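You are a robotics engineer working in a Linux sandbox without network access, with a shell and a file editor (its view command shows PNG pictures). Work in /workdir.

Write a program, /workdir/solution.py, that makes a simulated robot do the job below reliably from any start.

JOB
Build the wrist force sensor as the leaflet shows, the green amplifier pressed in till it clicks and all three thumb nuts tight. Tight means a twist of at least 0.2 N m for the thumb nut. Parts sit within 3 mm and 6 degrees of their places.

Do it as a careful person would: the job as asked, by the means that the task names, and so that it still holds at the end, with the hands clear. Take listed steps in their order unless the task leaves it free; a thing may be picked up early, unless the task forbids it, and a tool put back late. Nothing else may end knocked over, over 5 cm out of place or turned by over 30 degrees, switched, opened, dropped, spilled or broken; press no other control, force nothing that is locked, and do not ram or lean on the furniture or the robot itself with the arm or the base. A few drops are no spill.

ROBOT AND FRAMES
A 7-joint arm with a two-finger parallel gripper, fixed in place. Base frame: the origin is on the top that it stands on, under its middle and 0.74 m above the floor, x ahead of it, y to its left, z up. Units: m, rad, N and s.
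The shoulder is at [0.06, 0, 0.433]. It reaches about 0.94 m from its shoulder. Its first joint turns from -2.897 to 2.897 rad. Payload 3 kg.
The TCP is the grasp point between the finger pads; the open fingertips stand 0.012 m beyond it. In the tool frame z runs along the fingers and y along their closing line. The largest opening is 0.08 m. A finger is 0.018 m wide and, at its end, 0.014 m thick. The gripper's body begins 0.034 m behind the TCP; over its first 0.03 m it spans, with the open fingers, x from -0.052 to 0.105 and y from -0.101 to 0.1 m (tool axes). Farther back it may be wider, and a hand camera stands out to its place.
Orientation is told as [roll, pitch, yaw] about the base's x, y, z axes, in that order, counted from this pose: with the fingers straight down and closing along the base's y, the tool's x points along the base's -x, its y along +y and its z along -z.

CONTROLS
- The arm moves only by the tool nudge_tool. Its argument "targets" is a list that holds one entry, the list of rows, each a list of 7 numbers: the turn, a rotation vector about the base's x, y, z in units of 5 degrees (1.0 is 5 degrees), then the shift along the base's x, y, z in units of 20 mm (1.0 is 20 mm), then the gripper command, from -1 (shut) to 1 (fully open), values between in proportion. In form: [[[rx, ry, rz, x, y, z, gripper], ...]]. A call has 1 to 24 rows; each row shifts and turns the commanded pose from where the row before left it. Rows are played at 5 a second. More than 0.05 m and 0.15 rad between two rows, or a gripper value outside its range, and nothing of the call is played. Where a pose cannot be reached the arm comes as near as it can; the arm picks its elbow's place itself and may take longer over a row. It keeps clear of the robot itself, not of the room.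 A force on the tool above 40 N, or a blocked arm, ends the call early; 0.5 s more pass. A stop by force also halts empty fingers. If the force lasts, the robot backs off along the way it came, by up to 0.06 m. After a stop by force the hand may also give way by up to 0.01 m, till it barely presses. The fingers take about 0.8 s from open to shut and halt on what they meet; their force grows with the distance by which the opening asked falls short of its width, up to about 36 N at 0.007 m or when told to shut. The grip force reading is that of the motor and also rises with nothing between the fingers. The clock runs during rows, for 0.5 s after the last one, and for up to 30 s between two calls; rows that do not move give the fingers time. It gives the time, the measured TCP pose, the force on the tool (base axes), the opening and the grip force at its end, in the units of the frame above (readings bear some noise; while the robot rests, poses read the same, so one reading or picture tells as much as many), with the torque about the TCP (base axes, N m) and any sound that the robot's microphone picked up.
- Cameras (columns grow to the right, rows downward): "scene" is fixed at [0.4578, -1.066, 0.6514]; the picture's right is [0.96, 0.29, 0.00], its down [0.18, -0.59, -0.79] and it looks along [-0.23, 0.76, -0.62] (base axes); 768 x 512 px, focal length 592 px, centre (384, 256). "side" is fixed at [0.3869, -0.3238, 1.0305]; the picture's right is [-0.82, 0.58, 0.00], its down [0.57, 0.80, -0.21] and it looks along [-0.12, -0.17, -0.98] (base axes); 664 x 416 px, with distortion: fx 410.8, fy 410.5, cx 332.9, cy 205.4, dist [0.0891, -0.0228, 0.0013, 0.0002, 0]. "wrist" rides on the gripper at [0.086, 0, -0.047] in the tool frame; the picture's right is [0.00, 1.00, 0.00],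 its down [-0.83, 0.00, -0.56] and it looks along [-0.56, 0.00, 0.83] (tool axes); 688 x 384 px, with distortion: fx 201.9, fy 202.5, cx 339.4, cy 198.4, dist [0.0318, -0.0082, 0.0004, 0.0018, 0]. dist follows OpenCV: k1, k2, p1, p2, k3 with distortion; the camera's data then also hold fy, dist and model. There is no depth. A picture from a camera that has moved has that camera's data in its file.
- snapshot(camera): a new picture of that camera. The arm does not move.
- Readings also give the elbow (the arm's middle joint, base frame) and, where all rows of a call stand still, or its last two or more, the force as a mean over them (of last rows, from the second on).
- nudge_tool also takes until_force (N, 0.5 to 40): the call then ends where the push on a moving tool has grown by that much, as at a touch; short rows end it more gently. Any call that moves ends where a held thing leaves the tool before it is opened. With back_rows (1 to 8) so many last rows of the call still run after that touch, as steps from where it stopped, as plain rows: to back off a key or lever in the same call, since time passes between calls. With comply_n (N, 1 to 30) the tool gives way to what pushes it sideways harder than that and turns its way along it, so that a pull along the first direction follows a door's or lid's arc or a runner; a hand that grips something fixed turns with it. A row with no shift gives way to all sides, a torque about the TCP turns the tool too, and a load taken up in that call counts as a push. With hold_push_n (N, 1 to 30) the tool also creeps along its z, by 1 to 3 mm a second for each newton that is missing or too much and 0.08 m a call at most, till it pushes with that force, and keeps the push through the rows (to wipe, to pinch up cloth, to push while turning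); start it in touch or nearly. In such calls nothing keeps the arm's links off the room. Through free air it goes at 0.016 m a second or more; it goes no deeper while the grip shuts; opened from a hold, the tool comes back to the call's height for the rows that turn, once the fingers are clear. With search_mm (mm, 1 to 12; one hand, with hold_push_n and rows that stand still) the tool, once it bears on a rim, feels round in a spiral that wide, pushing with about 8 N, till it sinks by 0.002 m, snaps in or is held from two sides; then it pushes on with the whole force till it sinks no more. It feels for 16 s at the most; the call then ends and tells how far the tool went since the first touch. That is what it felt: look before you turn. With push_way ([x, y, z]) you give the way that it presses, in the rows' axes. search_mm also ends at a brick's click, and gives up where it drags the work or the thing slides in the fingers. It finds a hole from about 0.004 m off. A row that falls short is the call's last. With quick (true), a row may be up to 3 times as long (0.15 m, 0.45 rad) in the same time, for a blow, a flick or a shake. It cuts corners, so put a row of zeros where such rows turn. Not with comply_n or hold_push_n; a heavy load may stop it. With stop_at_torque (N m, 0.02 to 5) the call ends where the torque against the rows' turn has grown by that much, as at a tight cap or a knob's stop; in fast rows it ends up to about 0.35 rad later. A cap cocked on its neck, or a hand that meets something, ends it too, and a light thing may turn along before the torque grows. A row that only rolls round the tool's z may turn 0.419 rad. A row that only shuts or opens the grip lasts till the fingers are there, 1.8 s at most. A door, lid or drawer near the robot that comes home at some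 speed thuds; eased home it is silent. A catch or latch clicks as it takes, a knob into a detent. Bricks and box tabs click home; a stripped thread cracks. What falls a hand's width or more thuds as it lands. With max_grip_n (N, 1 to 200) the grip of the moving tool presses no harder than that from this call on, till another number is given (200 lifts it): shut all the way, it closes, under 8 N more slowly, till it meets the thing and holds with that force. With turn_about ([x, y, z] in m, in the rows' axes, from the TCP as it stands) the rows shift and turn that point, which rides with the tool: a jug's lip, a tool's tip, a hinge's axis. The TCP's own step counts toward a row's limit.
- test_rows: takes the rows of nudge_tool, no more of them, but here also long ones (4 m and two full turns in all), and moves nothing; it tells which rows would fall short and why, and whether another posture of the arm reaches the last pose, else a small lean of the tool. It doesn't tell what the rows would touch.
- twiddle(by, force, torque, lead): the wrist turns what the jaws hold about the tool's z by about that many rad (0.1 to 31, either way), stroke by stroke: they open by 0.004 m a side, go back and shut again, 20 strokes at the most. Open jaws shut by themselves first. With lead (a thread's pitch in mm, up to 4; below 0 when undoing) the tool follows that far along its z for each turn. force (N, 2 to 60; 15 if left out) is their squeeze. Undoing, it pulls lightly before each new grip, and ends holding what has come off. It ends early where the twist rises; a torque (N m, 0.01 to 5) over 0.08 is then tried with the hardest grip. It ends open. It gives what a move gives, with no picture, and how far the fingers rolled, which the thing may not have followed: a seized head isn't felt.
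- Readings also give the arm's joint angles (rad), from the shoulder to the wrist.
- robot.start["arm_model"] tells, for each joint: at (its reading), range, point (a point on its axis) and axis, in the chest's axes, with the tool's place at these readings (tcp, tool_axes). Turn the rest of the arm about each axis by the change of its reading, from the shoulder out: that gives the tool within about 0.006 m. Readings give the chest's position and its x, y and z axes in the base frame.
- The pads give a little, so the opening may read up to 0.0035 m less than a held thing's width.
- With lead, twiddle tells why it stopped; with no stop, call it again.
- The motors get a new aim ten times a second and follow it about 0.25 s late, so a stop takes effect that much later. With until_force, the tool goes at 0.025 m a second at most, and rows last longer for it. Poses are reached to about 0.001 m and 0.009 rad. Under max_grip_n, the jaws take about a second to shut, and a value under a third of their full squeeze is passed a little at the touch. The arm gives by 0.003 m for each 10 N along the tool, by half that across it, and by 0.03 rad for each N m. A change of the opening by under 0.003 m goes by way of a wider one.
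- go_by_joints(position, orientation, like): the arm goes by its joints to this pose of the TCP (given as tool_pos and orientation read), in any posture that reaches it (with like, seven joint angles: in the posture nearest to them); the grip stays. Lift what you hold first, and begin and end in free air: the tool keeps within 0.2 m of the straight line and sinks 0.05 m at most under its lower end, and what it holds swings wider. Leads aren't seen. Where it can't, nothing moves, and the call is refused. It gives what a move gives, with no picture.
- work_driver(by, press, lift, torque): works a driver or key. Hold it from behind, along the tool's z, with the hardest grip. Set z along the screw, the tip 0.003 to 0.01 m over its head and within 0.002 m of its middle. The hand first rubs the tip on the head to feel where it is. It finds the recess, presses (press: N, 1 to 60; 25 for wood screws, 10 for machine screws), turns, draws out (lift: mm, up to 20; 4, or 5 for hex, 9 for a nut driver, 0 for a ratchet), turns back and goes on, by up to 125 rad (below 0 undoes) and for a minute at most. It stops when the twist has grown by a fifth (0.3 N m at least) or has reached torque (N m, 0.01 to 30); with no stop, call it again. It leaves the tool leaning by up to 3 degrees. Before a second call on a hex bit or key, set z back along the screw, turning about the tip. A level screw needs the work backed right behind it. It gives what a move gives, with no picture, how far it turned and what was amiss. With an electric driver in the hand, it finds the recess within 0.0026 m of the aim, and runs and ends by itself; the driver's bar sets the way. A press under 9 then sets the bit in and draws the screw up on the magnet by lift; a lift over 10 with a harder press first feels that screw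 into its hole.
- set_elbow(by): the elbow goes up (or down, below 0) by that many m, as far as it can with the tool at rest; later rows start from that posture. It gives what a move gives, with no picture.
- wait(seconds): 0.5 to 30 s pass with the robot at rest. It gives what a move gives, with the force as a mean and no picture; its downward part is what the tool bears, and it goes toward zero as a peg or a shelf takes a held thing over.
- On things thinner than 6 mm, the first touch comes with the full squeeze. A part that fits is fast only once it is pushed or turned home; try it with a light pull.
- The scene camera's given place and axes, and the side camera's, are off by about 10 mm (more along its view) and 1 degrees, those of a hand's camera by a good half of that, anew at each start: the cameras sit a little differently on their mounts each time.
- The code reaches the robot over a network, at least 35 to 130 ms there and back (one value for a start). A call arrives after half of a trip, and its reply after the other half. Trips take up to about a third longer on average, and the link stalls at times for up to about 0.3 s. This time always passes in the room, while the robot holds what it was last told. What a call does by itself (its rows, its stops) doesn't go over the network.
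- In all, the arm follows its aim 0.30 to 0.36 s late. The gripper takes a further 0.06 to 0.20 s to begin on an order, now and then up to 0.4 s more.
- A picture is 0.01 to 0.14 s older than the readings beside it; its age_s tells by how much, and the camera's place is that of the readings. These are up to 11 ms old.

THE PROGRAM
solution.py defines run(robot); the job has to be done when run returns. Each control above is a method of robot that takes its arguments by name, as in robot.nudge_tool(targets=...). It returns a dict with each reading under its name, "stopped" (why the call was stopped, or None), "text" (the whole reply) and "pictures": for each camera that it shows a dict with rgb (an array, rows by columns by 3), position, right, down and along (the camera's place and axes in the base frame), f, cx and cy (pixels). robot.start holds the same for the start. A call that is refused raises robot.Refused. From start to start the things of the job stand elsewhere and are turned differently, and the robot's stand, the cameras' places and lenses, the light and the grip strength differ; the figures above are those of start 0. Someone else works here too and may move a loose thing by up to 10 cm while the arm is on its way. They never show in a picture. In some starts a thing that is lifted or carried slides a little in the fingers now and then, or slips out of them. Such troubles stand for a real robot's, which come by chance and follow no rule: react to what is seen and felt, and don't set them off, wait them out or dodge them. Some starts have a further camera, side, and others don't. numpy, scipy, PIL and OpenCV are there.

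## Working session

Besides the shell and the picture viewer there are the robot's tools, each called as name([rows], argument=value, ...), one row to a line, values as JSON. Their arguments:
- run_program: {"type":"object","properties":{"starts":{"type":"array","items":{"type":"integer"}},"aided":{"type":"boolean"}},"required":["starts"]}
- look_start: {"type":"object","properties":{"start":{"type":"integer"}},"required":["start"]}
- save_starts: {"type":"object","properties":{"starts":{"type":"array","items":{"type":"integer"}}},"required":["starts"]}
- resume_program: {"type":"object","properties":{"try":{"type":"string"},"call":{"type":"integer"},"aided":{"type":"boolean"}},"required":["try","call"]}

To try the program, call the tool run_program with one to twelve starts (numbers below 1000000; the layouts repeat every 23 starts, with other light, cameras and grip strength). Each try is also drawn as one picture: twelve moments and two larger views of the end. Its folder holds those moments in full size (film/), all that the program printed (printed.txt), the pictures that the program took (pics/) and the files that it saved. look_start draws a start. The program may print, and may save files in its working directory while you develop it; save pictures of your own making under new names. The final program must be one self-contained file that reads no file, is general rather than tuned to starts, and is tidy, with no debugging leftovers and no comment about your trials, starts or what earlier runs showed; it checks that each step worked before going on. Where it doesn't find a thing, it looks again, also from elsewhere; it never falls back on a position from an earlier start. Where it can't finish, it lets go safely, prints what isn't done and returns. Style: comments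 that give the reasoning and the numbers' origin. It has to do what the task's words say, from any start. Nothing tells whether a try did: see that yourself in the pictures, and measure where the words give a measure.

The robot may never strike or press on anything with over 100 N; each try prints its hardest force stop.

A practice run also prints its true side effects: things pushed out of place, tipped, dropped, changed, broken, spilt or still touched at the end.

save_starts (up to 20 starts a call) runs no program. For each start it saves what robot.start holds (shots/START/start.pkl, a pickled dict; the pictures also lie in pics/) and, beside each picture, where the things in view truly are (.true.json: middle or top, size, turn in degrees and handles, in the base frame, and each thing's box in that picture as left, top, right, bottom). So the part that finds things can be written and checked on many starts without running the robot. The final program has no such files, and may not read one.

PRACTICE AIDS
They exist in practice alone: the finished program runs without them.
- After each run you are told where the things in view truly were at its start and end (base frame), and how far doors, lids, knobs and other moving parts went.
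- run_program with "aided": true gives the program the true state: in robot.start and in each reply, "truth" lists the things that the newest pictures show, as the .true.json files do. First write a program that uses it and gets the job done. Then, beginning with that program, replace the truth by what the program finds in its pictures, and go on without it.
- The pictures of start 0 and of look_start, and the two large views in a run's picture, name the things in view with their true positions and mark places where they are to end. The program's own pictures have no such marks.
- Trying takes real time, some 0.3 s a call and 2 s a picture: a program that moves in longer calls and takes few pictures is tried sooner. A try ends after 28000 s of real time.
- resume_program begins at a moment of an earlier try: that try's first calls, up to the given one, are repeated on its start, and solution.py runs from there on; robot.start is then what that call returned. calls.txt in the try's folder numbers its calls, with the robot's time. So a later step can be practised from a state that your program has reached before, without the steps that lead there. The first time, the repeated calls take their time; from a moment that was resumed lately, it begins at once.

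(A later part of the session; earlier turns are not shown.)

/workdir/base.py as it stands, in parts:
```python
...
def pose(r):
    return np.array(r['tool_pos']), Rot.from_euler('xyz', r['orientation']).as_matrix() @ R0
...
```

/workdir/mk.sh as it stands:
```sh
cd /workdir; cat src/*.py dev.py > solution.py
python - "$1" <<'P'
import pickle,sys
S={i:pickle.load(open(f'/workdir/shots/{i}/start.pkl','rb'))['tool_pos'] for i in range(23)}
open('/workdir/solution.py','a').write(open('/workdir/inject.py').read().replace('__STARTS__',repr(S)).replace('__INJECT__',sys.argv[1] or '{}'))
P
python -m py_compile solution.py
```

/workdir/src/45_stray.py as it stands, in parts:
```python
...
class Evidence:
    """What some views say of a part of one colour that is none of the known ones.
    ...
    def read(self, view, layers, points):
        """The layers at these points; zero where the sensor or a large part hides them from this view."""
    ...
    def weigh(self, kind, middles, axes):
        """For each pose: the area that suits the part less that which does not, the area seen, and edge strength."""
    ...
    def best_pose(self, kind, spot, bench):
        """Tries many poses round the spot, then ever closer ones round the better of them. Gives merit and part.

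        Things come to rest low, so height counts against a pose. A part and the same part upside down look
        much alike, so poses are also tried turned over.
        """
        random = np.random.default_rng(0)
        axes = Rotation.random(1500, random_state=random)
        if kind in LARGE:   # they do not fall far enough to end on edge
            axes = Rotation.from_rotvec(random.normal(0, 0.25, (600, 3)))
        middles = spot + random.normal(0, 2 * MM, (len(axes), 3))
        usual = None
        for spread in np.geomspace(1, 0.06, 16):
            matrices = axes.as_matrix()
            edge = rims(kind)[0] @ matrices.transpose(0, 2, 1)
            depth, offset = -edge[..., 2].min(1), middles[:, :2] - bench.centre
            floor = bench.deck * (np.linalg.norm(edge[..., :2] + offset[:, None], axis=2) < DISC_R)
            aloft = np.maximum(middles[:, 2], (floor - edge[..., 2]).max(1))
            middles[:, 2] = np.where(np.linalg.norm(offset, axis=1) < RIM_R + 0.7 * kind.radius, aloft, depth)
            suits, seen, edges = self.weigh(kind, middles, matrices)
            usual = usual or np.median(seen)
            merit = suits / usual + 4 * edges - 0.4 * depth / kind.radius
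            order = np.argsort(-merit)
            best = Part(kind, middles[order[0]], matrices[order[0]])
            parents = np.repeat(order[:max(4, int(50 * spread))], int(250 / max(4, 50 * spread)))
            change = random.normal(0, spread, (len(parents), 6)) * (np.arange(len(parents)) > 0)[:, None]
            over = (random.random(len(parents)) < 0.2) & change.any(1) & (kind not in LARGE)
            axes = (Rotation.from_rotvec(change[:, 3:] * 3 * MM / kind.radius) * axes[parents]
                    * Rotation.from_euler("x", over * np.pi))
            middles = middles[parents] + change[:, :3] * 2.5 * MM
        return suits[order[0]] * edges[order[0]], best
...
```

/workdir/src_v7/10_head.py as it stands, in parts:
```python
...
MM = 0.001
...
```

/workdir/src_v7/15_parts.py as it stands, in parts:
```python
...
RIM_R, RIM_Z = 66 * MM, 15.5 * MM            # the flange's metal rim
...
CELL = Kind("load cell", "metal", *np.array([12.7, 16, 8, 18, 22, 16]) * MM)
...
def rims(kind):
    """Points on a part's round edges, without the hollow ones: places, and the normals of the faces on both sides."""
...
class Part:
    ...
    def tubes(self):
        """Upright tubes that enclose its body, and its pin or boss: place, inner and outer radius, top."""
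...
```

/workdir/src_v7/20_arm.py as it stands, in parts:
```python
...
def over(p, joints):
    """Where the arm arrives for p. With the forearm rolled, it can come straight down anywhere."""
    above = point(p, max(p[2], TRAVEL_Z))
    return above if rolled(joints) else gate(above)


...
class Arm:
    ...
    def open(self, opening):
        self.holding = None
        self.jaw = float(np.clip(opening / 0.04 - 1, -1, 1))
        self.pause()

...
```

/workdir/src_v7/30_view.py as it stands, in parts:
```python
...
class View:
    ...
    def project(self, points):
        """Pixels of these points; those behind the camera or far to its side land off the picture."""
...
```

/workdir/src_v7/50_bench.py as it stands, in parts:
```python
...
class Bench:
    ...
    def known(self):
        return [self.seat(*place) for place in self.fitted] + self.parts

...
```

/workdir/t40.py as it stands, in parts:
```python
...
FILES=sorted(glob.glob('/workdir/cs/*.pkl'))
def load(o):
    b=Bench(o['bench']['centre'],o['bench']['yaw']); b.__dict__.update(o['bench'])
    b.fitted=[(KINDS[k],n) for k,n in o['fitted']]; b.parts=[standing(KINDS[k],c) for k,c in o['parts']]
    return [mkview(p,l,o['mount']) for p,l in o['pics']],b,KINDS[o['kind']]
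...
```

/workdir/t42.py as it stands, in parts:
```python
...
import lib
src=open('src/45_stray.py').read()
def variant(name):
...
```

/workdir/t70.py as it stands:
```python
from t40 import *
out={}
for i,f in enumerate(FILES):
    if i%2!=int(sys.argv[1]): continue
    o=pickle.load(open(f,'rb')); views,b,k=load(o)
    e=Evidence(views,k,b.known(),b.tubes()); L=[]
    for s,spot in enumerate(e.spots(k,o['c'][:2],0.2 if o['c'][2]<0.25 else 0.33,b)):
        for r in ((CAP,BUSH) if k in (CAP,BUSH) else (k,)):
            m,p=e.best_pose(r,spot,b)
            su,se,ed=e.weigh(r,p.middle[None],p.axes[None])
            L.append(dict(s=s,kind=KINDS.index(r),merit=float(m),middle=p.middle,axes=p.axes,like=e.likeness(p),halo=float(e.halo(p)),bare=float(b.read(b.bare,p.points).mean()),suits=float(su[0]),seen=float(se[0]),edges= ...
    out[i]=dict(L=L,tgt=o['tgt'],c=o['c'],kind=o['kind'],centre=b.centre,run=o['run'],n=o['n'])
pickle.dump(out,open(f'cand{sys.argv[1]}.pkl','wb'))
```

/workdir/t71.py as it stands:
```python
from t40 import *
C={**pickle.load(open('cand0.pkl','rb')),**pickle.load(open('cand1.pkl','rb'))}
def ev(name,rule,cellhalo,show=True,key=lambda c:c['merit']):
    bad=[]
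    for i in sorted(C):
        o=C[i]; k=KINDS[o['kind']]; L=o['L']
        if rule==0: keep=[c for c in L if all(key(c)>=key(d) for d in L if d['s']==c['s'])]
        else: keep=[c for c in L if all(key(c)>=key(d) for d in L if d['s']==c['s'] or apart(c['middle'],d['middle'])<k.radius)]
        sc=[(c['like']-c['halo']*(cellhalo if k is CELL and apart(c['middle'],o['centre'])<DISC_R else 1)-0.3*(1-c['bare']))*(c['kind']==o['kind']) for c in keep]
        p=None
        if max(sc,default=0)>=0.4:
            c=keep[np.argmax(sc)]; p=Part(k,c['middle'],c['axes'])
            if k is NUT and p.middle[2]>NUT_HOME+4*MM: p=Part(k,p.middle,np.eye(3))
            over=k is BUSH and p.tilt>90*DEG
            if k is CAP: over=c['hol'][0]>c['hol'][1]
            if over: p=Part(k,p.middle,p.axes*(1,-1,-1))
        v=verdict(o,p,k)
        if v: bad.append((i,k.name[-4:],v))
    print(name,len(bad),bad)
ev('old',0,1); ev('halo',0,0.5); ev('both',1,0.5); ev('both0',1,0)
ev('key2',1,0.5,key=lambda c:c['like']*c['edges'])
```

View /workdir/v/a.png

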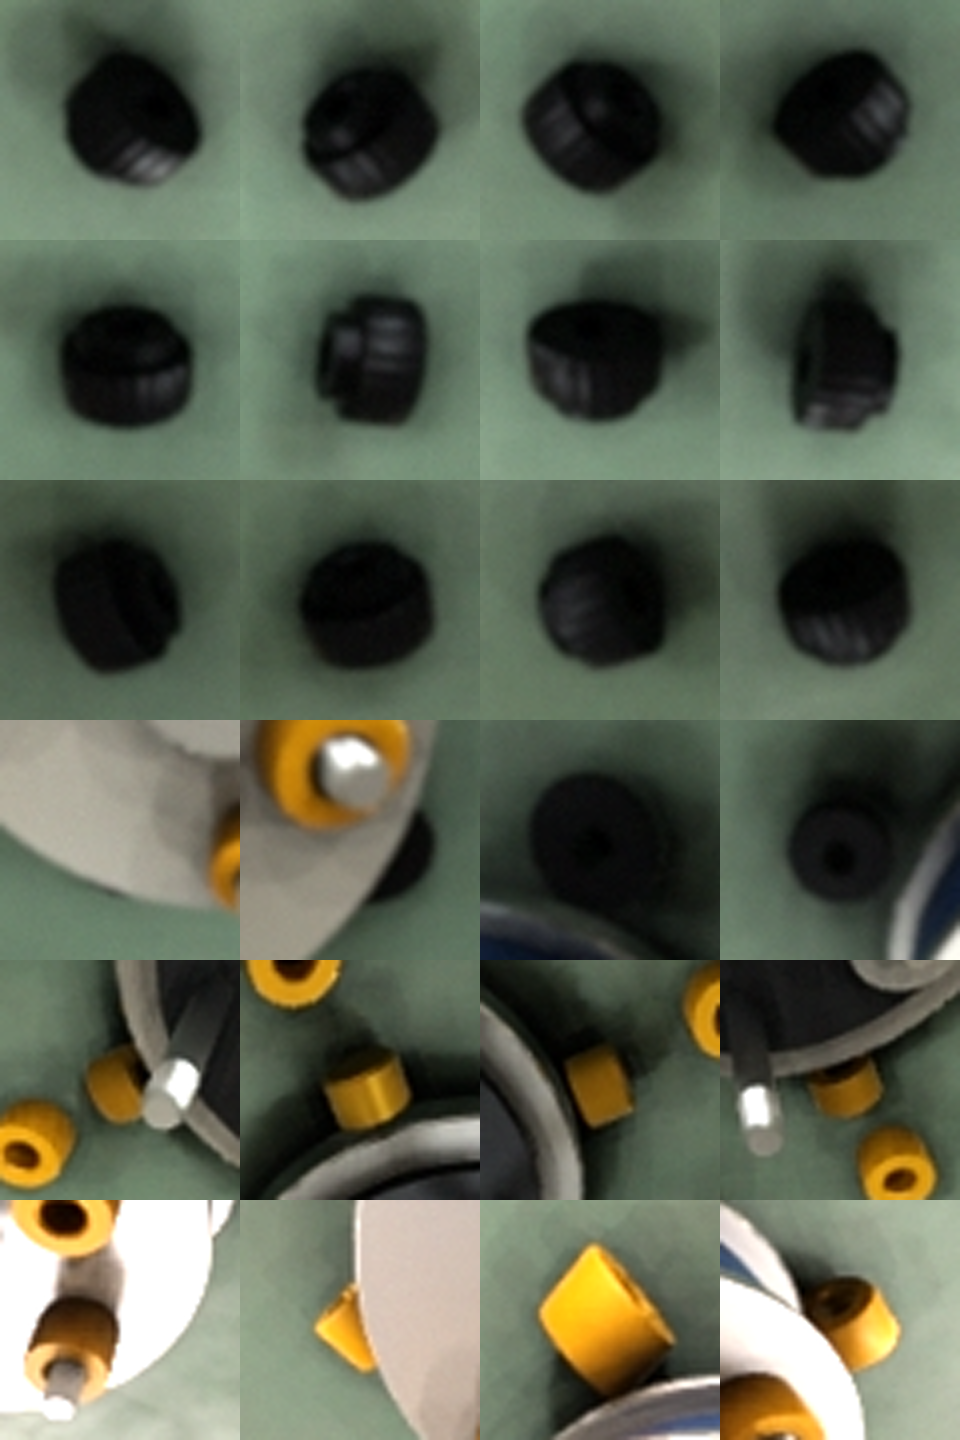

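```bash
cd /workdir && cat src/30_view.py && cat > t72.py <<'E'
from t40 import *
ims=[]
for i in map(int,sys.argv[1:]):
    o=pickle.load(open(FILES[i],'rb')); views,b,k=load(o); t=o['tgt']
    e=Evidence(views,k,b.known(),b.tubes())
    row=[];row2=[]
    for v,L in zip(views,e.layers):
        u,w=np.rint(v.project(np.array(t['centre']))).astype(int)
        c=lambda im:cv2.resize(cv2.getRectSubPix(im.astype(np.float32),(60,60),(float(u),float(w))),None,fx=3,fy=3,interpolation=cv2.INTER_NEAREST)
        row.append(c(L[...,0]*120+128)); row2.append(c(L[...,2]*255))
    ims.append(np.hstack(row+row2))
    # merit of stable poses
    for tilt in (0,20,45,90,135,180):
        ax=Rotation.from_euler('xz',[(tilt,y) for y in range(0,360,10)],degrees=True).as_matrix()
        best=None
        for dx in np.arange(-2,2.1,0.5):
            for dy in np.arange(-2,2.1,0.5):
                d=-(rims(k)[0]@ax.transpose(0,2,1))[...,2].min(1)
                m=np.c_[np.tile(np.array(t['centre'][:2])+(dx*MM,dy*MM),(len(ax),1)),d]
                su,se,ed=e.weigh(k,m,ax)
                if tilt==0 and best is None: usual=np.median(se)
                me=su/usual+4*ed; j=me.argmax()
                if best is None or me[j]>best[0]: best=(me[j],su[j]/usual,su[j]/se[j],4*ed[j],0.4*d[j]/k.radius)
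        print(i,tilt,np.round(best,3))
cv2.imwrite('v/a.png',np.vstack(ims))
E
python t72.py 105 114 108 122
```

```text
# ---------------------------------------------------------------- pictures

class View:
    """A picture and its camera. The mount is that camera's error: a shift and a rotation vector."""

    def __init__(self, picture, mount=(0.0,) * 6, fingertip=None):
        self.fingertip = fingertip
        self.rgb = np.asarray(picture["rgb"])[..., :3].astype(np.float32)
        self.given_place = np.array(picture["position"], float)
        axes = np.transpose([picture["right"], picture["down"], picture["along"]])
        self.given_axes = Rotation.from_matrix(axes).as_matrix()
        self.focal = np.array([picture["f"], picture.get("fy", picture["f"])])
        self.middle = np.array([picture["cx"], picture["cy"]])
        self.distortion = np.array(picture.get("dist", [0.0] * 5), float)
        self.set_mount(mount)
        # The root evens out the grain and the contrast of edges between dark and bright things.
        self.even = cv2.GaussianBlur(np.sqrt(self.rgb * 255), (0, 0), 0.6)
        red, green, blue = cv2.split(np.log(cv2.GaussianBlur(self.rgb, (0, 0), 0.9) + 4))
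        # Ratios of the channels do not change with light and shade. Counted from the bench's own
        # colour, the commonest mild green, they do not change with the camera's cast either.
        colour = np.dstack([green - (red + blue) / 2, red - blue, (red + green + blue) / 3])
        mild = colour[(abs(colour[..., 0] - 0.19) < 0.08) & (colour[..., 1] > -0.2)]
        colour -= np.median(mild, axis=0) if len(mild) > 100 else (0.17, 0.1, 4.5)
        self.green, self.warm, self.bright = cv2.split(colour)
        self.bench = (abs(self.green) < 0.075) & (self.warm > -0.14) & (self.warm < 0.2)

    @property
    def finger_row(self):
        """The hand's camera sees the hand itself from this row down."""
        return self.project(self.fingertip)[1]

    def set_mount(self, mount):
        self.place = self.given_place + self.given_axes @ mount[:3]
        self.axes = self.given_axes @ Rotation.from_rotvec(mount[3:]).as_matrix()

    def project(self, points):
        """Pixels of these points; those behind the camera or far to its side land off the picture."""
        local = (points - self.place) @ self.axes
        x, y = np.moveaxis(local[..., :2] / np.maximum(local[..., 2:], 1e-4), -1, 0).clip(-2.3, 2.3)
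        k1, k2, p1, p2, _ = self.distortion
        square = np.minimum(x * x + y * y, 5)
        gain = 1 + k1 * square + k2 * square ** 2
        return np.stack([x * gain + 2 * p1 * x * y + p2 * (square + 2 * x * x),
                         y * gain + 2 * p2 * x * y + p1 * (square + 2 * y * y)], -1) * self.focal + self.middle

    def ground(self, pixel, z):
        """Where the ray through a pixel meets the level z, or None."""
        plain = (np.array([[pixel]], float) - self.middle) / self.focal
        ray = self.axes @ np.r_[cv2.undistortPoints(plain, np.eye(3), self.distortion).ravel(), 1]
        return (self.place + ray * (z - self.place[2]) / ray[2])[:2] if ray[2] < -0.2 else None

    def inside(self, pixels):
        return np.all((pixels > 2) & (pixels < np.array(self.rgb.shape[1::-1]) - 3), axis=-1)

    def sample(self, layer, points):
        """A layer's values at these points, zero outside the picture."""
        return read_pixels(layer, self.project(points))


def read_pixels(layer, pixels):
    grid = pixels.reshape(-1, pixels.shape[-2], 2).astype(np.float32)
    values = cv2.remap(layer.astype(np.float32, copy=False), grid, None, cv2.INTER_LINEAR)
    return values.reshape(pixels.shape[:-1] + layer.shape[2:])


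def level_grid(centre, half, cell, z):
    steps = np.arange(-half, half + cell / 2, cell)
    x, y = np.meshgrid(steps + centre[0], steps + centre[1])
    return np.dstack([x, y, np.full_like(x, z)])


def flange_guesses(view, centre=SHOULDER, half=0.76):
    """The likeliest places of the flange: a dark, colourless disc with a pale middle on the bench."""
    cell = 4 * MM
    grid = level_grid(centre, half, cell, DISC_Z)

    def mean(layer, inner, outer):
        radius = np.linalg.norm(level_grid((0, 0), np.ceil(outer / cell) * cell, cell, 0), axis=2)
        kernel = (radius >= inner) & (radius <= outer)
        return cv2.filter2D(view.sample(layer, grid), -1, kernel / kernel.sum())

    grey = (view.green < -0.07) & (abs(view.warm) < 0.35)
    pale_middle = mean(view.bright, 0.009, 0.016) - mean(view.bright, 0.02, 0.028)
    dark = mean(view.bright, 0.078, 0.1) - mean(view.bright, 0.02, 0.05)
    score = (np.minimum(mean(grey, 0, 0.06), mean(view.bench, 0.078, 0.1))
             + 0.5 * pale_middle.clip(-0.5, 0.5) + 0.5 * dark.clip(-0.5, 0.3))
    guesses = []
    while len(guesses) < 3 and score.max() > 0.55:
        best = grid.reshape(-1, 3)[score.argmax()]
        guesses.append((float(score.max()), best[:2]))
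        score[np.linalg.norm(grid - best, axis=2) < 0.09] = 0
    return guesses
105 0 [2.669 0.73  0.73  1.939 0.258]
105 20 [2.976 0.844 0.859 2.132 0.341]
105 45 [2.902 0.799 0.814 2.103 0.385]
105 90 [3.043 0.887 0.919 2.155 0.401]
105 135 [2.768 0.81  0.811 1.958 0.466]
105 180 [2.14  0.645 0.655 1.496 0.258]
114 0 [2.673 0.817 0.816 1.856 0.258]
114 20 [2.794 0.848 0.865 1.946 0.341]
114 45 [2.798 0.826 0.835 1.973 0.385]
114 90 [2.902 0.852 0.898 2.05  0.401]
114 135 [2.635 0.818 0.82  1.817 0.466]
114 180 [2.072 0.698 0.709 1.374 0.258]
108 0 [2.394 0.52  0.521 1.874 0.258]
108 20 [2.595 0.609 0.611 1.986 0.341]
108 45 [2.507 0.566 0.576 1.941 0.385]
108 90 [2.883 0.708 0.792 2.175 0.401]
108 135 [2.468 0.587 0.59  1.881 0.466]
108 180 [2.042 0.503 0.511 1.539 0.258]
122 0 [2.51  0.935 0.92  1.576 0.258]
122 20 [2.551 0.881 0.908 1.669 0.341]
122 45 [2.548 0.927 0.834 1.622 0.385]
122 90 [2.44  0.811 0.92  1.629 0.401]
122 135 [2.606 0.972 0.898 1.634 0.466]
122 180 [2.198 0.916 0.939 1.281 0.258][ WARN:0@13.539] global loadsave.cpp:1063 imwrite_ Unsupported depth image for selected encoder is fallbacked to CV_8U.
```

View /workdir/v/a.png

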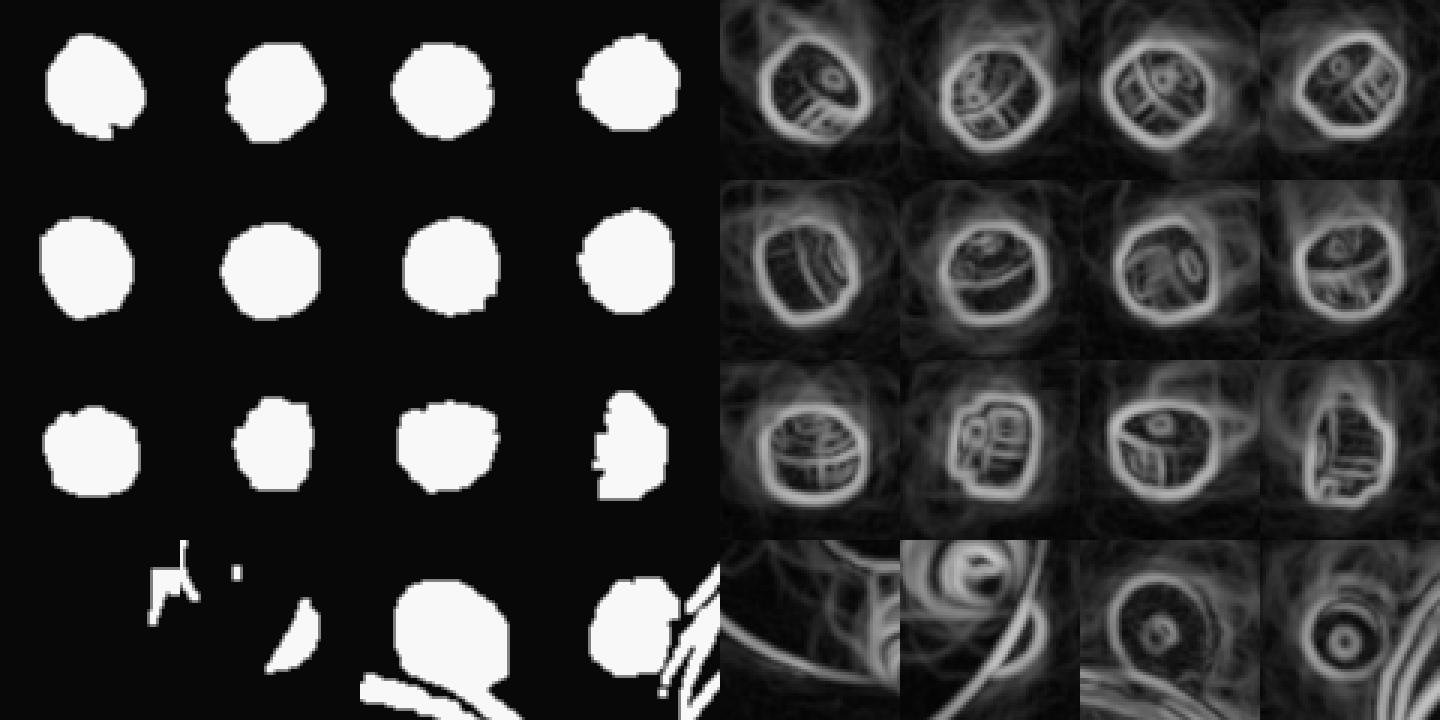

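```bash
cd /workdir && grep -n "def score" src/45_stray.py && python - <<'E'
s=open('src/45_stray.py').read()
s=s.replace('''        Things come to rest low, so height counts against a pose. A part and the same part upside down look
        much alike, so poses are also tried turned over.
''','''        Things come to rest low, so height counts against a pose. So does a slant on the open bench, where only
        a cell has a pin to lean on. A part looks much the same upside down, so poses are also tried turned over.
''')
s=s.replace('''            middles[:, 2] = np.where(np.linalg.norm(offset, axis=1) < RIM_R + 0.7 * kind.radius, aloft, depth)
''','''            on_bench = np.linalg.norm(offset, axis=1) > RIM_R + 0.7 * kind.radius
            middles[:, 2] = np.where(on_bench, depth, aloft)
            slant = abs(np.sin(2 * np.arccos(matrices[:, 2, 2].clip(-1, 1)))) * on_bench * (kind is not CELL)
''')
s=s.replace("merit = suits / usual + 4 * edges - 0.4 * depth / kind.radius\n","merit = suits / usual + 4 * edges - 0.4 * depth / kind.radius - 0.2 * slant\n")
open('src/45_stray.py','w').write(s)
E
sed -n 105,150p src/45_stray.py; cp cand0.pkl cand0a.pkl; cp cand1.pkl cand1a.pkl
nohup sh -c 'OMP_NUM_THREADS=1 python t70.py 0 & OMP_NUM_THREADS=1 python t70.py 1; wait' > t70.log 2>&1 &
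sleep 560; ls -la cand*
```

```text
91:    def score(self, part, bench):
                    for view, layers in zip(self.views, self.layers))
        score = np.array([cv2.filter2D(level, -1, body / body.sum() - around / around.sum()) for level in shown])
        aside, z = np.linalg.norm(grids[..., :2] - bench.centre, axis=3), grids[..., 2]
        score[(aside > RIM_R) & (z > z[0]) | (aside < DISC_R) & (z < bench.deck)] = 0
        spots = []
        while len(spots) < 4 and score.max() > 0.3:
            spots.append(grids.reshape(-1, 3)[score.argmax()])
            score[:, np.linalg.norm(grids[0, ..., :2] - spots[-1][:2], axis=2) < 2 * kind.radius] = 0
        return spots

    def best_pose(self, kind, spot, bench):
        """Tries many poses round the spot, then ever closer ones round the better of them. Gives merit and part.

        Things come to rest low, so height counts against a pose. So does a slant on the open bench, where only
        a cell has a pin to lean on. A part looks much the same upside down, so poses are also tried turned over.
        """
        random = np.random.default_rng(0)
        axes = Rotation.random(1500, random_state=random)
        if kind in LARGE:   # they do not fall far enough to end on edge
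            axes = Rotation.from_rotvec(random.normal(0, 0.25, (600, 3)))
        middles = spot + random.normal(0, 2 * MM, (len(axes), 3))
        usual = None
        for spread in np.geomspace(1, 0.06, 16):
            matrices = axes.as_matrix()
            edge = rims(kind)[0] @ matrices.transpose(0, 2, 1)
            depth, offset = -edge[..., 2].min(1), middles[:, :2] - bench.centre
            floor = bench.deck * (np.linalg.norm(edge[..., :2] + offset[:, None], axis=2) < DISC_R)
            aloft = np.maximum(middles[:, 2], (floor - edge[..., 2]).max(1))
            on_bench = np.linalg.norm(offset, axis=1) > RIM_R + 0.7 * kind.radius
            middles[:, 2] = np.where(on_bench, depth, aloft)
            slant = abs(np.sin(2 * np.arccos(matrices[:, 2, 2].clip(-1, 1)))) * on_bench * (kind is not CELL)
            suits, seen, edges = self.weigh(kind, middles, matrices)
            usual = usual or np.median(seen)
            merit = suits / usual + 4 * edges - 0.4 * depth / kind.radius - 0.2 * slant
            order = np.argsort(-merit)
            best = Part(kind, middles[order[0]], matrices[order[0]])
            parents = np.repeat(order[:max(4, int(50 * spread))], int(250 / max(4, 50 * spread)))
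            change = random.normal(0, spread, (len(parents), 6)) * (np.arange(len(parents)) > 0)[:, None]
            over = (random.random(len(parents)) < 0.2) & change.any(1) & (kind not in LARGE)
            axes = (Rotation.from_rotvec(change[:, 3:] * 3 * MM / kind.radius) * axes[parents]
                    * Rotation.from_euler("x", over * np.pi))
            middles = middles[parents] + change[:, :3] * 2.5 * MM
        return suits[order[0]] * edges[order[0]], best


def hollowness(views, cap, end):
-rw-r--r-- 1 agent agent 126611 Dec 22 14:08 cand0.pkl
-rw-r--r-- 1 agent agent 126611 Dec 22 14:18 cand0a.pkl
-rw-r--r-- 1 agent agent 119858 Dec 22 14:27 cand1.pkl
-rw-r--r-- 1 agent agent 119822 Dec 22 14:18 cand1a.pkl
```

```bash
cd /workdir && while pgrep -f t70.py >/dev/null; do sleep 3; [ $((++n)) -gt 40 ] && break; done; ls -la cand0.pkl; python t71.py | sed -n 3p; cat t70.log; cat inject.py | head -120
```

```text
-rw-r--r-- 1 agent agent 126629 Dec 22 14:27 cand0.pkl
both 5 [(12, 'cell', 'off 4'), (95, 'late', 'off 3'), (135, ' cap', 'None'), (164, 'bush', 'off 87'), (165, 'bush', 'off 94')]

STARTS=__STARTS__
INJECT=__INJECT__
def start_no(robot):
    for i,p in STARTS.items():
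        if np.abs(np.array(robot.start['tool_pos'])-p).max()<0.0006: return i
class DevBuilder(Builder):
    def setup(s, seed, styles):
        s.rng=np.random.default_rng(seed); s.styles=styles; s.todo=None
    def install(s, kind, number):
        s.todo=s.rng.choice(s.styles.get(kind.name[-4:].strip(),['none']) if isinstance(s.styles,dict) else s.styles)
        if kind is NUT and INJECT.get('nonuts'): raise Trouble('dev stop')
        if kind in LARGE and s.todo=='tumble': s.todo='low'
        s.lie = s.todo=='notcaught'
        if kind in LARGE and s.todo in('side','flip'): s.todo='none'
        if s.todo in ('side','flip'): s.topple(kind,s.todo=='flip')
        P('RES ---- step',kind.name,number,s.todo)
        Builder.install(s,kind,number)
    def start_thread(s):
        r=Builder.start_thread(s)
        if s.lie: s.lie=False; P('RES inject notcaught',r); return False
        return r
    def topple(s,kind,flip):
        P('RES ---- topple',kind.name,flip)
        try:
            found=s.approach(*s.choose(kind,0.0))
            if not found: return
            part=found[0]
            for n in range(1+flip):
                s.bench.parts.remove(part)
                if n==0 or kind is BUSH or True: part=Part(kind,part.middle,part.axes*(1,-1,-1),np.inf)
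                s.bench.parts.append(part)
                g=plan_grasp(s.bench,s.arm,part,s.rng.uniform(-3,3))
                found=g and s.approach(part,g)
                if not found or not s.take(*found): return
                s.seek(kind,s.put_down().xy)
                part=s.bench.parts[-1]
                if part.kind is not kind or part.stands: return
        except Dropped:
            s.let_go(); s.seek(kind,s.arm.at[:2])
    def choose(s, kind, yaw):
        if getattr(s,'force_rake',False):
            for p in s.bench.parts:
                if p.kind is kind and apart(p.xy,s.bench.centre)<RIM_R:
                    g=cheapest(s.bench,s.arm,p,list(rakes(s.bench,p))); P('RES inject force rake',bool(g))
                    if g: return p,g
            s.force_rake=False
        if s.todo=='blocked':
            s.todo=None; g=plan_grasp.__globals__; real=g['plan_grasp']
            g['plan_grasp']=lambda b,a,p,y: None if p.kind is kind else real(b,a,p,y)
            try: r=Builder.choose(s,kind,yaw); P('RES inject blocked ->',r[0].kind.name); return r
            except Trouble: pass
            finally: g['plan_grasp']=real
        return Builder.choose(s,kind,yaw)
    def drop(s):
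        a=s.arm; a.holding=None; a.jaw=float(np.clip((a.width+0.012)/0.04-1,-1,1)); a.pause(); a.jaw=-1.0; a.pause(); raise Dropped
    def insert(s, seat):
        a=s.arm; todo,s.todo=s.todo,None
        if todo=='offset':
            d=s.rng.uniform(1.5,3.2)*MM*np.r_[heading(s.rng.uniform(0,7)),0]; P('RES inject offset',d*1000); s.held=Part(s.held.kind,s.held.middle+d,s.held.axes)
        if todo=='rake' and seat.kind in LARGE: todo='sensor'
        if todo=='rake':
            s.lift(); k=seat.kind
            ang=bearing(s.bench.centre,seat.xy)+(s.rng.choice([-1,1])*s.rng.uniform(35,60)*DEG if k in (BUSH,NUT) else s.rng.uniform(-12,12)*DEG)
            rad={AMPLIFIER:0.03,CELL:0.04,CAP:0.032}.get(k,0.036)
            mid=point(s.bench.centre+rad*heading(ang),seat.middle[2])
            s.carry([(mid-attitude(y)@s.held.middle,attitude(y)) for y in hand_yaws(seat,s.held)])
            s.force_rake=True; s.drop()
        if todo in ('low','sensor','tumble'):
            s.lift()
            for yaw in sorted(hand_yaws(seat, s.held), key=lambda yaw: abs(wrap(yaw - yaw_and_lean(a.aim_axes)[0]))):
                way=low_way(s.bench,a,s.held,seat.middle-attitude(yaw)@s.held.middle,attitude(yaw))
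                if way: break
            if way:
                n=len(way)-int(s.rng.integers(2*(seat.kind in LARGE),4)) if todo=='sensor' else int(s.rng.integers(1,max(2,len(way)-5)))
                a.follow(way[:n],step=0.026)
                if todo=='tumble':
                    a.rise(0.1); a.move(a.aim,attitude(yaw_and_lean(a.aim_axes)[0],s.rng.choice([-50,50,60])*DEG))
                s.drop()
        return Builder.insert(s,seat)
def dev_builder(robot):
    i=start_no(robot); P('RES start',i)
    if i not in INJECT: return Builder(robot)
    b=DevBuilder(robot); b.setup(i+INJECT.get('seed',0),INJECT[i]); return b
import glob as _glob
def _resume_survey(s):
    ds=[_pk.load(open(f,'rb')) for f in _glob.glob('/workdir/bench_*.pkl')]
    d=min(ds,key=lambda d:apart(d['centre'],s.arm.at)+np.abs(d.get('_key',0)))
    b=s.bench=Bench(d['centre'],d['yaw']); b.__dict__.update(d); s.mount=d['_mount']
    b.fitted=list(STEPS[:RESUME]); left=[k for k,_ in STEPS[RESUME:]]
    b.parts=[standing(KINDS[k],xy) for k,xy in d['_parts'] if KINDS[k] in left]
    s.arm.kinematics.open_side=polar(b.centre)[1]; s.arm.snapped=True; s.arm.open(0.034)
RESUME=INJECT.get('resume')
if RESUME:
    Builder.survey=_resume_survey; _inst=Builder.install
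    Builder.install=lambda s,k,n: None if (k,n) in s.bench.fitted else _inst(s,k,n)
if 'exp' in INJECT: exec(open('/workdir/'+INJECT['exp']).read())
```

```bash
cd /workdir && rm -rf src_v8 && cp -r src src_v8 && sh mk.sh "{9:{'bush':['rake'],'cell':['rake']},2:{'cell':['rake'],'cap':['rake']},18:{'cap':['rake'],'bush':['rake'],'fier':['rake']},4:{'cap':['sensor'],'bush':['sensor'],'cell':['sensor']},'seed':3,'nonuts':1}" && cat src/60_plan.py; df -h . | tail -1
```

```text
# ---------------------------------------------------------------- choosing grasps and ways

# Leaning farther either way, the camera or the hand's back would reach the bench before the fingers.
LEANS = np.array([-25, -15, 0, 15, 30, 40, 50]) * DEG


@dataclass
class Grasp:
    tcp: np.ndarray
    yaw: float
    lean: float
    width: float
    slack: float    # between each open finger and the part
    cost: float = 0.0
    joints: np.ndarray = None
    stroke: np.ndarray = None   # if given, the fingers do not grip, but bear on the part and draw it this way

    @property
    def axes(self):
        return attitude(self.yaw, self.lean)

    @property
    def opening(self):
        return self.width + 2 * self.slack

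    @property
    def hover(self):
        """Where the hand comes in from, along the fingers, and takes its close look."""
        return self.tcp - self.axes[:, 2] * (max(HOVER_Z - self.tcp[2], 0.04) if self.lean == 0 else 0.09)

    def is_like(self, other):
        return apart(self.tcp, other.tcp) < 8 * MM and abs(wrap(self.yaw - other.yaw)) < 20 * DEG


def tilts(axis):
    """How far a held part, with this axis in the tool's frame, is off upright at each of the leans."""
    return np.arccos(np.clip(attitude(0 * LEANS, LEANS)[:, 2] @ axis, -1, 1))


def closing_yaws(part):
    """The hand's yaws at which the pads meet the part squarely."""
    kind, axis = part.kind, part.axes[:, 2]
    if kind is AMPLIFIER:
        return [bearing((0, 0), face) + turn for face in part.axes.T if abs(face[2]) < 0.4
                for turn in (-90 * DEG, 90 * DEG)]
    if kind is PLATE and part.stands:   # so that the fingers end up at least 20 degrees from every stud
        return part.yaw + np.add.outer(np.arange(0, 360, 60), (-10, 0, 10)).ravel() * DEG
    yaws = bearing((0, 0), axis) + np.arange(0, 360, 15) * DEG
    along = abs(axis[:2] @ heading(yaws + 90 * DEG))
    return yaws[(along < 0.18) | (along > 0.98)]


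def grasps(part, lean):
    """Every way of taking the part with this lean: by its usual place if it is about upright, else by its middle."""
    kind = part.kind
    upright = part.tilt < 30 * DEG
    # The point 7 mm behind the fingertips goes on the part; their lowest corner sets the height.
    corner = 7 * MM * np.cos(lean) + 9 * MM * abs(np.sin(lean))
    for yaw in closing_yaws(part):
        axes = attitude(yaw, lean)
        if upright:
            tips = part.middle + (kind.grip - kind.height / 2) * part.axes[:, 2]
            anchor, width = tips + corner / part.axes[2, 2] * part.axes[:, 2], kind.width
        else:
            spread = part.points @ axes[:, 1]
            anchor, width = part.middle + (corner - 5 * MM) * UP, np.ptp(spread)
            anchor += ((spread.max() + spread.min()) / 2 - anchor @ axes[:, 1]) * axes[:, 1]
        for side in (1, -1) if kind is RING else (0,):   # the ring is taken by its wall
            tcp = anchor - (TIP - 7 * MM) * axes[:, 2] - side * RING_WALL * axes[:, 1]
            for slack in (5 * MM, 2.5 * MM):
                yield Grasp(tcp, yaw, lean, width, slack, cost=0.3 * (slack < 3 * MM))


def rakes(bench, part):
    """Every way of drawing a small part clear of the sensor with the shut fingertips, from 3 mm over its top."""
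    way, gap = bearing(bench.centre, part.xy), apart(part.xy, bench.centre) - RIM_R - part.kind.radius
    length = max(30 * MM, 10 * MM - gap)
    if part.kind in LARGE or gap > 30 * MM:
        return
    if part.kind is CELL and 15 * DEG < part.tilt < 75 * DEG:   # it is cocked in a pocket, and is drawn upright
        way, length = bearing(part.axes[:, 2], (0, 0)), 20 * MM
    heights = part.points[:, 2]
    top, upper = part.points[heights > heights.max() - MM].mean(0), part.points[heights > part.middle[2]]
    for aside in np.array([0, 35, -35]) * DEG:
        stroke = point(heading(way + aside), 0) * length
        barred = bench.clearance(np.concatenate([upper + shift for shift in np.linspace(0, stroke, 7)[1:]]), part) < MM
        for yaw, across, along in product(way + np.arange(0, 360, 30) * DEG, (0, 1, -1), (0, 1, -1)):
            touch = np.array([6 * across, 11 * along, 3]) * MM + TIP * UP   # the shut tips measure 18 by 28 mm
            cost = abs(aside) + abs(across) + abs(along) + 5 * barred
            yield Grasp(top - attitude(yaw) @ touch, yaw, 0, 0, 0, cost, stroke=stroke)


def rate(bench, grasp, part=None):
    """Adds the cost of tight quarters to the grasp. Tells whether the hand fits in at all."""
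    way = np.linspace(grasp.tcp, grasp.hover, 7)[[0, 1, 2, 4, 6]]
    if grasp.stroke is not None:
        way = np.r_[way, grasp.tcp + np.outer((0.25, 0.5, 1), grasp.stroke)]
    fingers, body, camera = ((piece @ grasp.axes.T + way[:, None]).reshape(-1, 3)
                             for piece in (finger_points(grasp.opening), HAND_BODY, HAND_CAMERA))
    bulk = np.concatenate([body, camera])
    room = min(stand_distance(body).min() - KEEP_OFF, stand_distance(np.r_[camera, fingers]).min() - 4 * MM,
               bulk[:, 2].min())
    if room > 1.5 * MM:
        room = min(room, bench.clearance(fingers, part), bench.clearance(bulk) - 2 * MM)
    grasp.cost += max(0, 1 - room / (10 * MM)) * 3 + 30 * bench.intrusion(bulk)
    return room > 1.5 * MM


def cheapest(bench, arm, part, options):
    """The best of these grasps that fits in and is within reach, or None. One that has failed comes last."""
    for grasp in options:
        grasp.cost += 20 * sum(map(grasp.is_like, bench.failed))
    best = None
    for grasp in sorted(options, key=lambda grasp: grasp.cost):
        least = best.cost if best else np.inf
        if grasp.cost < least and rate(bench, grasp, part) and grasp.cost < least:
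            grasp.joints = arm.kinematics.posture((grasp.hover, grasp.tcp), grasp.axes)
            if grasp.joints is not None and grasp.cost + rolled(grasp.joints) < least:
                grasp.cost += rolled(grasp.joints)
                best = grasp
    return best


def plan_grasp(bench, arm, part, yaw):
    """The best grasp, or else a way to rake the part off the sensor, or None.

    A standing part is taken with the hand upright if that fits in, as it must else be set down and taken
    again. A fallen one is taken so that leaning the hand the other way will bring it most nearly upright.
    Of grasps that are much alike, that one wins which is nearest to this yaw and to where the hand is.
    """
    upright = part.stands or part.tilt < 3 * DEG
    options = [grasp for lean in LEANS for grasp in grasps(part, lean)]
    for grasp in options:
        grasp.cost += 0.1 * abs(wrap(grasp.yaw - yaw)) + 0.4 * (apart(grasp.hover, arm.aim) > 0.02) + abs(grasp.lean)
        grasp.cost += 5 * (grasp.lean != 0) if upright else 10 * tilts(grasp.axes.T @ part.axes[:, 2]).min()
    return cheapest(bench, arm, part, options) or cheapest(bench, arm, part, list(rakes(bench, part)))


def resting_places(bench, arm, held):
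    """Poses in which the hand can put down what it holds, the most nearly upright ones first."""
    yaws = yaw_and_lean(arm.axes)[0] + np.array([0, 45, -45, 90, -90, 135, -135, 180]) * DEG
    for lean in LEANS[np.argsort(tilts(held.axes[:, 2]))[:3]]:
        lowest = (np.concatenate([held.points, finger_points(arm.width)]) @ attitude(0, lean)[2]).min()
        for _, xy in zip(range(8), bench.free_spots(held.kind, arm.at[:2])):
            for yaw in yaws:
                place = Grasp(point(xy - attitude(yaw, lean)[:2] @ held.middle, -lowest), yaw, lean, arm.width, 6 * MM)
                if rate(bench, place) and place.cost < 2.6:
                    place.joints = arm.kinematics.posture((place.hover, place.tcp), place.axes)
                    if place.joints is not None:
                        yield place


def load_points(arm, held):
    return np.concatenate([hand_points(arm.width), held.points])


def margin_for(kind):
    """A part may slide 4 mm down the fingers; tilting by 5 degrees, a large one dips by 5 mm more."""
    return (12 if kind in LARGE else 6) * MM


def low_way(bench, arm, held, tcp, axes):
    """Poses that carry the held part, as low as is safe, to above this pose; or None.

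    A part that slips from low down lands upright and near by. On the sensor it would be hard to get at, so
    the way keeps outside it, with the turn of the hand, and comes in from the nearest side.
    """
    step, radius = 18 * MM, RIM_R + held.kind.radius + 20 * MM
    start, goal = (arm.aim + arm.aim_axes @ held.middle)[:2], (tcp + axes @ held.middle)[:2]

    def outside(xy):
        side = xy if apart(xy, bench.centre) > 10 * MM else start
        return bench.centre + max(radius, apart(xy, bench.centre)) * heading(bearing(bench.centre, side))

    first, last = yaw_and_lean(arm.aim_axes), yaw_and_lean(axes)
    direct = arc(SHOULDER, outside(start), outside(goal), step)
    within = np.flatnonzero(np.linalg.norm(direct - bench.centre, axis=1) < radius - 5 * MM)
    for long_way in (False, True)[:1 + bool(len(within))]:
        way = direct
        if len(within):
            detour = arc(bench.centre, outside(direct[within[0]]), outside(direct[within[-1]]), step, long_way)
            way = np.concatenate([direct[:within[0]], detour, direct[within[-1] + 1:]])
        out, inward = arc(SHOULDER, start, way[0], step)[:-1], arc(SHOULDER, way[-1], goal, step)[1:]
        turn = wrap(last - first)
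        for turn in (turn, turn - (np.copysign(2 * np.pi, turn[0]), 0)):
            shares = np.linspace(0, 1, max(2, len(way), int(abs(turn).max() / 0.12) + 1))
            places = np.transpose([np.interp(shares, np.linspace(0, 1, len(way)), way[:, i]) for i in (0, 1)])
            places = np.concatenate([out, places, inward])
            attitudes = attitude(*(first + np.r_[[0] * len(out), shares, [1] * len(inward)][:, None] * turn).T)
            tcps = np.c_[places - attitudes[:, :2] @ held.middle, np.zeros(len(places))]
            points = np.einsum("nij,mj->nmi", attitudes, load_points(arm, held)) + tcps[:, None]
            heights = bench.lift_needed(points, margin_for(held.kind))
            # The arm lags by two rows and cuts corners, so it is to be up that long before and after each obstacle.
            rows = np.arange(len(heights))
            tcps[:, 2] = (heights - step * (abs(rows[:, None] - rows) - 2).clip(0)).max(1)
            tcps[:, 2] = np.maximum(tcps[:, 2], arm.aim[2] - step * rows)
            poses = list(zip(tcps, attitudes))
            if arm.kinematics.chain(poses + [(tcp, axes)], arm.joints) is not None:
                return poses
    return None
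/dev/vda        252G  4.3G   77G   6% /
```

run_program(starts=[9,2,18,4], aided=true)

```text
start 9: the program ran to its end; ended at 1927 s after 1071 calls; force stops 0; side effects: none; picture: runs/034_start9/film.png
truly, at the start (base frame, m): load cell middle [0.486, -0.362, 0.013], turned -166.0 degrees; load cap middle [0.58, -0.444, 0.006], turned 37.0 degrees; preload bush middle [0.506, -0.461, 0.008], turned 56.0 degrees; load cell middle [0.588, -0.346, 0.013], turned -94.0 degrees; load cap middle [0.505, -0.226, 0.006], turned 171.0 degrees; preload bush middle [0.438, -0.389, 0.008], turned -86.0 degrees; load cell middle [0.359, -0.426, 0.013], turned 51.0 degrees; load cap middle [0.393, -0.182, 0.006], turned 153.0 degrees; preload bush middle [0.45, -0.19, 0.008], turned -11.0 degrees; housing ring middle [0.174, -0.378, 0.015], turned -11.0 degrees; tool plate middle [0.178, -0.217, 0.011], turned -75.0 degrees; amplifier module middle [0.32, -0.092, 0.008], turned 74.0 degrees; thumb nut middle [0.693, -0.307, 0.008], turned 133.0 degrees; thumb nut middle [0.497, -0.102, 0.008], turned 179.0 degrees; thumb nut middle [0.64, -0.38, 0.008], turned -161.0 degrees; force sensor leaflet middle [0.448, 0.054, 0.133], turned -2.0 degrees
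truly, at the end (base frame, m): load cell middle [0.355, -0.247, 0.029], turned -12.0 degrees; load cap middle [0.323, -0.303, 0.04], turned 41.0 degrees; preload bush middle [0.319, -0.263, 0.061], turned 16.0 degrees; load cell middle [0.322, -0.303, 0.029], turned -109.0 degrees; load cap middle [0.356, -0.247, 0.041], turned 168.0 degrees; preload bush middle [0.391, -0.264, 0.061], turned -173.0 degrees; load cell middle [0.387, -0.304, 0.029], turned 47.0 degrees; load cap middle [0.387, -0.305, 0.041], turned -163.0 degrees; preload bush middle [0.354, -0.327, 0.061], turned -12.0 degrees; housing ring middle [0.354, -0.285, 0.031], turned -13.0 degrees; tool plate middle [0.354, -0.286, 0.057], turned -120.0 degrees; amplifier module middle [0.354, -0.285, 0.03], turned 89.0 degrees; thumb nut middle [0.693, -0.307, 0.008], turned 133.0 degrees; thumb nut middle [0.497, -0.102, 0.008], turned 179.0 degrees; thumb nut middle [0.64, -0.38, 0.008], turned -161.0 degrees; sensor flange middle [0.354, -0.285, 0.039], turned 0.0 degrees
Not done, as dev stop: thumb nut 1, thumb nut 2, thumb nut 3, tightening.

start 2: the program ran to its end; ended at 811 s after 463 calls; force stops 0; side effects: none; picture: runs/034_start2/film.png
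truly, at the start (base frame, m): load cell middle [0.273, 0.11, 0.013], turned -50.0 degrees; load cap middle [0.237, 0.361, 0.006], turned 81.0 degrees; preload bush middle [0.284, 0.185, 0.008], turned -168.0 degrees; load cell middle [0.234, 0.29, 0.013], turned 97.0 degrees; load cap middle [0.357, 0.394, 0.006], turned 29.0 degrees; preload bush middle [0.437, 0.362, 0.008], turned 87.0 degrees; load cell middle [0.289, 0.302, 0.013], turned 107.0 degrees; load cap middle [0.139, 0.253, 0.006], turned -48.0 degrees; preload bush middle [0.335, 0.142, 0.008], turned -2.0 degrees; housing ring middle [0.566, 0.356, 0.015], turned -13.0 degrees; tool plate middle [0.553, 0.18, 0.011], turned -172.0 degrees; amplifier module middle [0.385, 0.06, 0.008], turned -165.0 degrees; thumb nut middle [0.423, 0.111, 0.008], turned -170.0 degrees; thumb nut middle [0.074, 0.381, 0.008], turned 87.0 degrees; thumb nut middle [0.311, 0.376, 0.008], turned 176.0 degrees; sensor flange middle [0.395, 0.235, 0.039], turned 180.0 degrees
truly, at the end (base frame, m): load cell middle [0.426, 0.25, 0.028], turned -28.0 degrees; load cap middle [0.237, 0.361, 0.006], turned 81.0 degrees; preload bush middle [0.284, 0.185, 0.008], turned -168.0 degrees; load cell middle [0.395, 0.197, 0.029], turned 108.0 degrees; load cap middle [0.357, 0.394, 0.006], turned 29.0 degrees; preload bush middle [0.437, 0.362, 0.008], turned 87.0 degrees; load cell middle [0.363, 0.254, 0.029], turned 114.0 degrees; load cap middle [0.139, 0.253, 0.006], turned -48.0 degrees; preload bush middle [0.335, 0.142, 0.008], turned -2.0 degrees; housing ring middle [0.566, 0.356, 0.015], turned -13.0 degrees; tool plate middle [0.553, 0.18, 0.011], turned -172.0 degrees; amplifier module middle [0.395, 0.235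, 0.03], turned -180.0 degrees; thumb nut middle [0.423, 0.111, 0.008], turned -170.0 degrees; thumb nut middle [0.074, 0.381, 0.008], turned 87.0 degrees; thumb nut middle [0.311, 0.376, 0.008], turned 176.0 degrees; sensor flange middle [0.395, 0.235, 0.039], turned 180.0 degrees
Not done, as the load cell is not to be found: load cell 3, load cap 1, load cap 2, load cap 3, housing ring 1, tool plate 1, preload bush 1, preload bush 2, preload bush 3, thumb nut 1, thumb nut 2, thumb nut 3, tightening.

start 18: the program ran to its end; ended at 2861 s after 1551 calls; force stops 0; side effects: none; picture: runs/034_start18/film.png
truly, at the start (base frame, m): load cell middle [0.47, 0.174, 0.013], turned 159.0 degrees; load cap middle [0.355, 0.139, 0.006], turned -20.0 degrees; preload bush middle [0.08, 0.341, 0.008], turned 132.0 degrees; load cell middle [0.304, 0.454, 0.013], turned -110.0 degrees; load cap middle [0.015, 0.424, 0.006], turned 102.0 degrees; preload bush middle [0.248, 0.317, 0.008], turned 177.0 degrees; load cell middle [0.02, 0.353, 0.013], turned 42.0 degrees; load cap middle [0.128, 0.236, 0.006], turned 52.0 degrees; preload bush middle [0.354, 0.472, 0.008], turned -151.0 degrees; housing ring middle [0.529, 0.368, 0.015], turned 115.0 degrees; tool plate middle [0.572, 0.19, 0.011], turned 172.0 degrees; amplifier module middle [0.402, 0.109, 0.008], turned -31.0 degrees; thumb nut middle [0.35, 0.393, 0.008], turned -52.0 degrees; thumb nut middle [0.255, 0.417, 0.008], turned 124.0 degrees; thumb nut middle [0.299, 0.174, 0.008], turned 89.0 degrees; sensor flange middle [0.345, 0.285, 0.039], turned 180.0 degrees
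truly, at the end (base frame, m): load cell middle [0.311, 0.304, 0.029], turned 160.0 degrees; load cap middle [0.345, 0.247, 0.04], turned -19.0 degrees; preload bush middle [0.382, 0.264, 0.061], turned 127.0 degrees; load cell middle [0.346, 0.247, 0.029], turned -100.0 degrees; load cap middle [0.379, 0.304, 0.041], turned -37.0 degrees; preload bush middle [0.309, 0.264, 0.061], turned -162.0 degrees; load cell middle [0.378, 0.303, 0.029], turned 72.0 degrees; preload bush middle [0.345, 0.327, 0.061], turned -154.0 degrees; housing ring middle [0.345, 0.285, 0.031], turned 111.0 degrees; tool plate middle [0.345, 0.284, 0.057], turned -180.0 degrees; amplifier module middle [0.345, 0.284, 0.03], turned -90.0 degrees; thumb nut middle [0.35, 0.393, 0.008], turned -52.0 degrees; thumb nut middle [0.255, 0.417, 0.008], turned 124.0 degrees; thumb nut middle [0.299, 0.174, 0.008], turned 89.0 degrees; sensor flange middle [0.345, 0.284, 0.039], turned -180.0 degrees; force sensor leaflet middle [0.449, -0.057, 0.133], turned -175.0 degrees
Not done, as dev stop: thumb nut 1, thumb nut 2, thumb nut 3, tightening.

start 4: the program ran to its end; ended at 1804 s after 994 calls; force stops 0; side effects: none; picture: runs/034_start4/film.png
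truly, at the start (base frame, m): load cell middle [0.565, -0.369, 0.013], turned -72.0 degrees; load cap middle [0.37, -0.392, 0.006], turned -38.0 degrees; preload bush middle [0.31, -0.396, 0.008], turned -136.0 degrees; load cell middle [0.654, -0.264, 0.013], turned -162.0 degrees; load cap middle [0.542, -0.425, 0.006], turned 21.0 degrees; preload bush middle [0.559, -0.272, 0.008], turned 134.0 degrees; load cell middle [0.574, -0.173, 0.013], turned -52.0 degrees; load cap middle [0.363, -0.455, 0.006], turned -12.0 degrees; preload bush middle [0.466, -0.249, 0.008], turned -62.0 degrees; housing ring middle [0.188, -0.38, 0.015], turned 30.0 degrees; tool plate middle [0.192, -0.199, 0.011], turned 14.0 degrees; amplifier module middle [0.318, -0.165, 0.008], turned -51.0 degrees; thumb nut middle [0.451, -0.306, 0.008], turned 6.0 degrees; thumb nut middle [0.497, -0.431, 0.008], turned -61.0 degrees; thumb nut middle [0.418, -0.135, 0.008], turned 94.0 degrees; tennis ball middle [0.026, -0.269, 0.037], turned 1.0 degrees
truly, at the end (base frame, m): load cell middle [0.388, -0.304, 0.029], turned 17.0 degrees; load cap middle [0.322, -0.304, 0.04], turned 178.0 degrees; preload bush middle [0.354, -0.327, 0.061], turned -76.0 degrees; load cell middle [0.322, -0.305, 0.029], turned 93.0 degrees; load cap middle [0.354, -0.247, 0.041], turned 105.0 degrees; preload bush middle [0.318, -0.264, 0.061], turned 134.0 degrees; load cell middle [0.355, -0.247, 0.029], turned -66.0 degrees; load cap middle [0.388, -0.304, 0.041], turned -13.0 degrees; preload bush middle [0.392, -0.264, 0.061], turned -43.0 degrees; housing ring middle [0.354, -0.285, 0.031], turned 28.0 degrees; tool plate middle [0.354, -0.286, 0.057], turned 0.0 degrees; amplifier module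 middle [0.355, -0.285, 0.03], turned -90.0 degrees; thumb nut middle [0.451, -0.306, 0.008], turned 6.0 degrees; thumb nut middle [0.497, -0.431, 0.008], turned -61.0 degrees; thumb nut middle [0.418, -0.135, 0.008], turned 94.0 degrees; sensor flange middle [0.355, -0.285, 0.039], turned 0.0 degrees
Not done, as dev stop: thumb nut 1, thumb nut 2, thumb nut 3, tightening.
```

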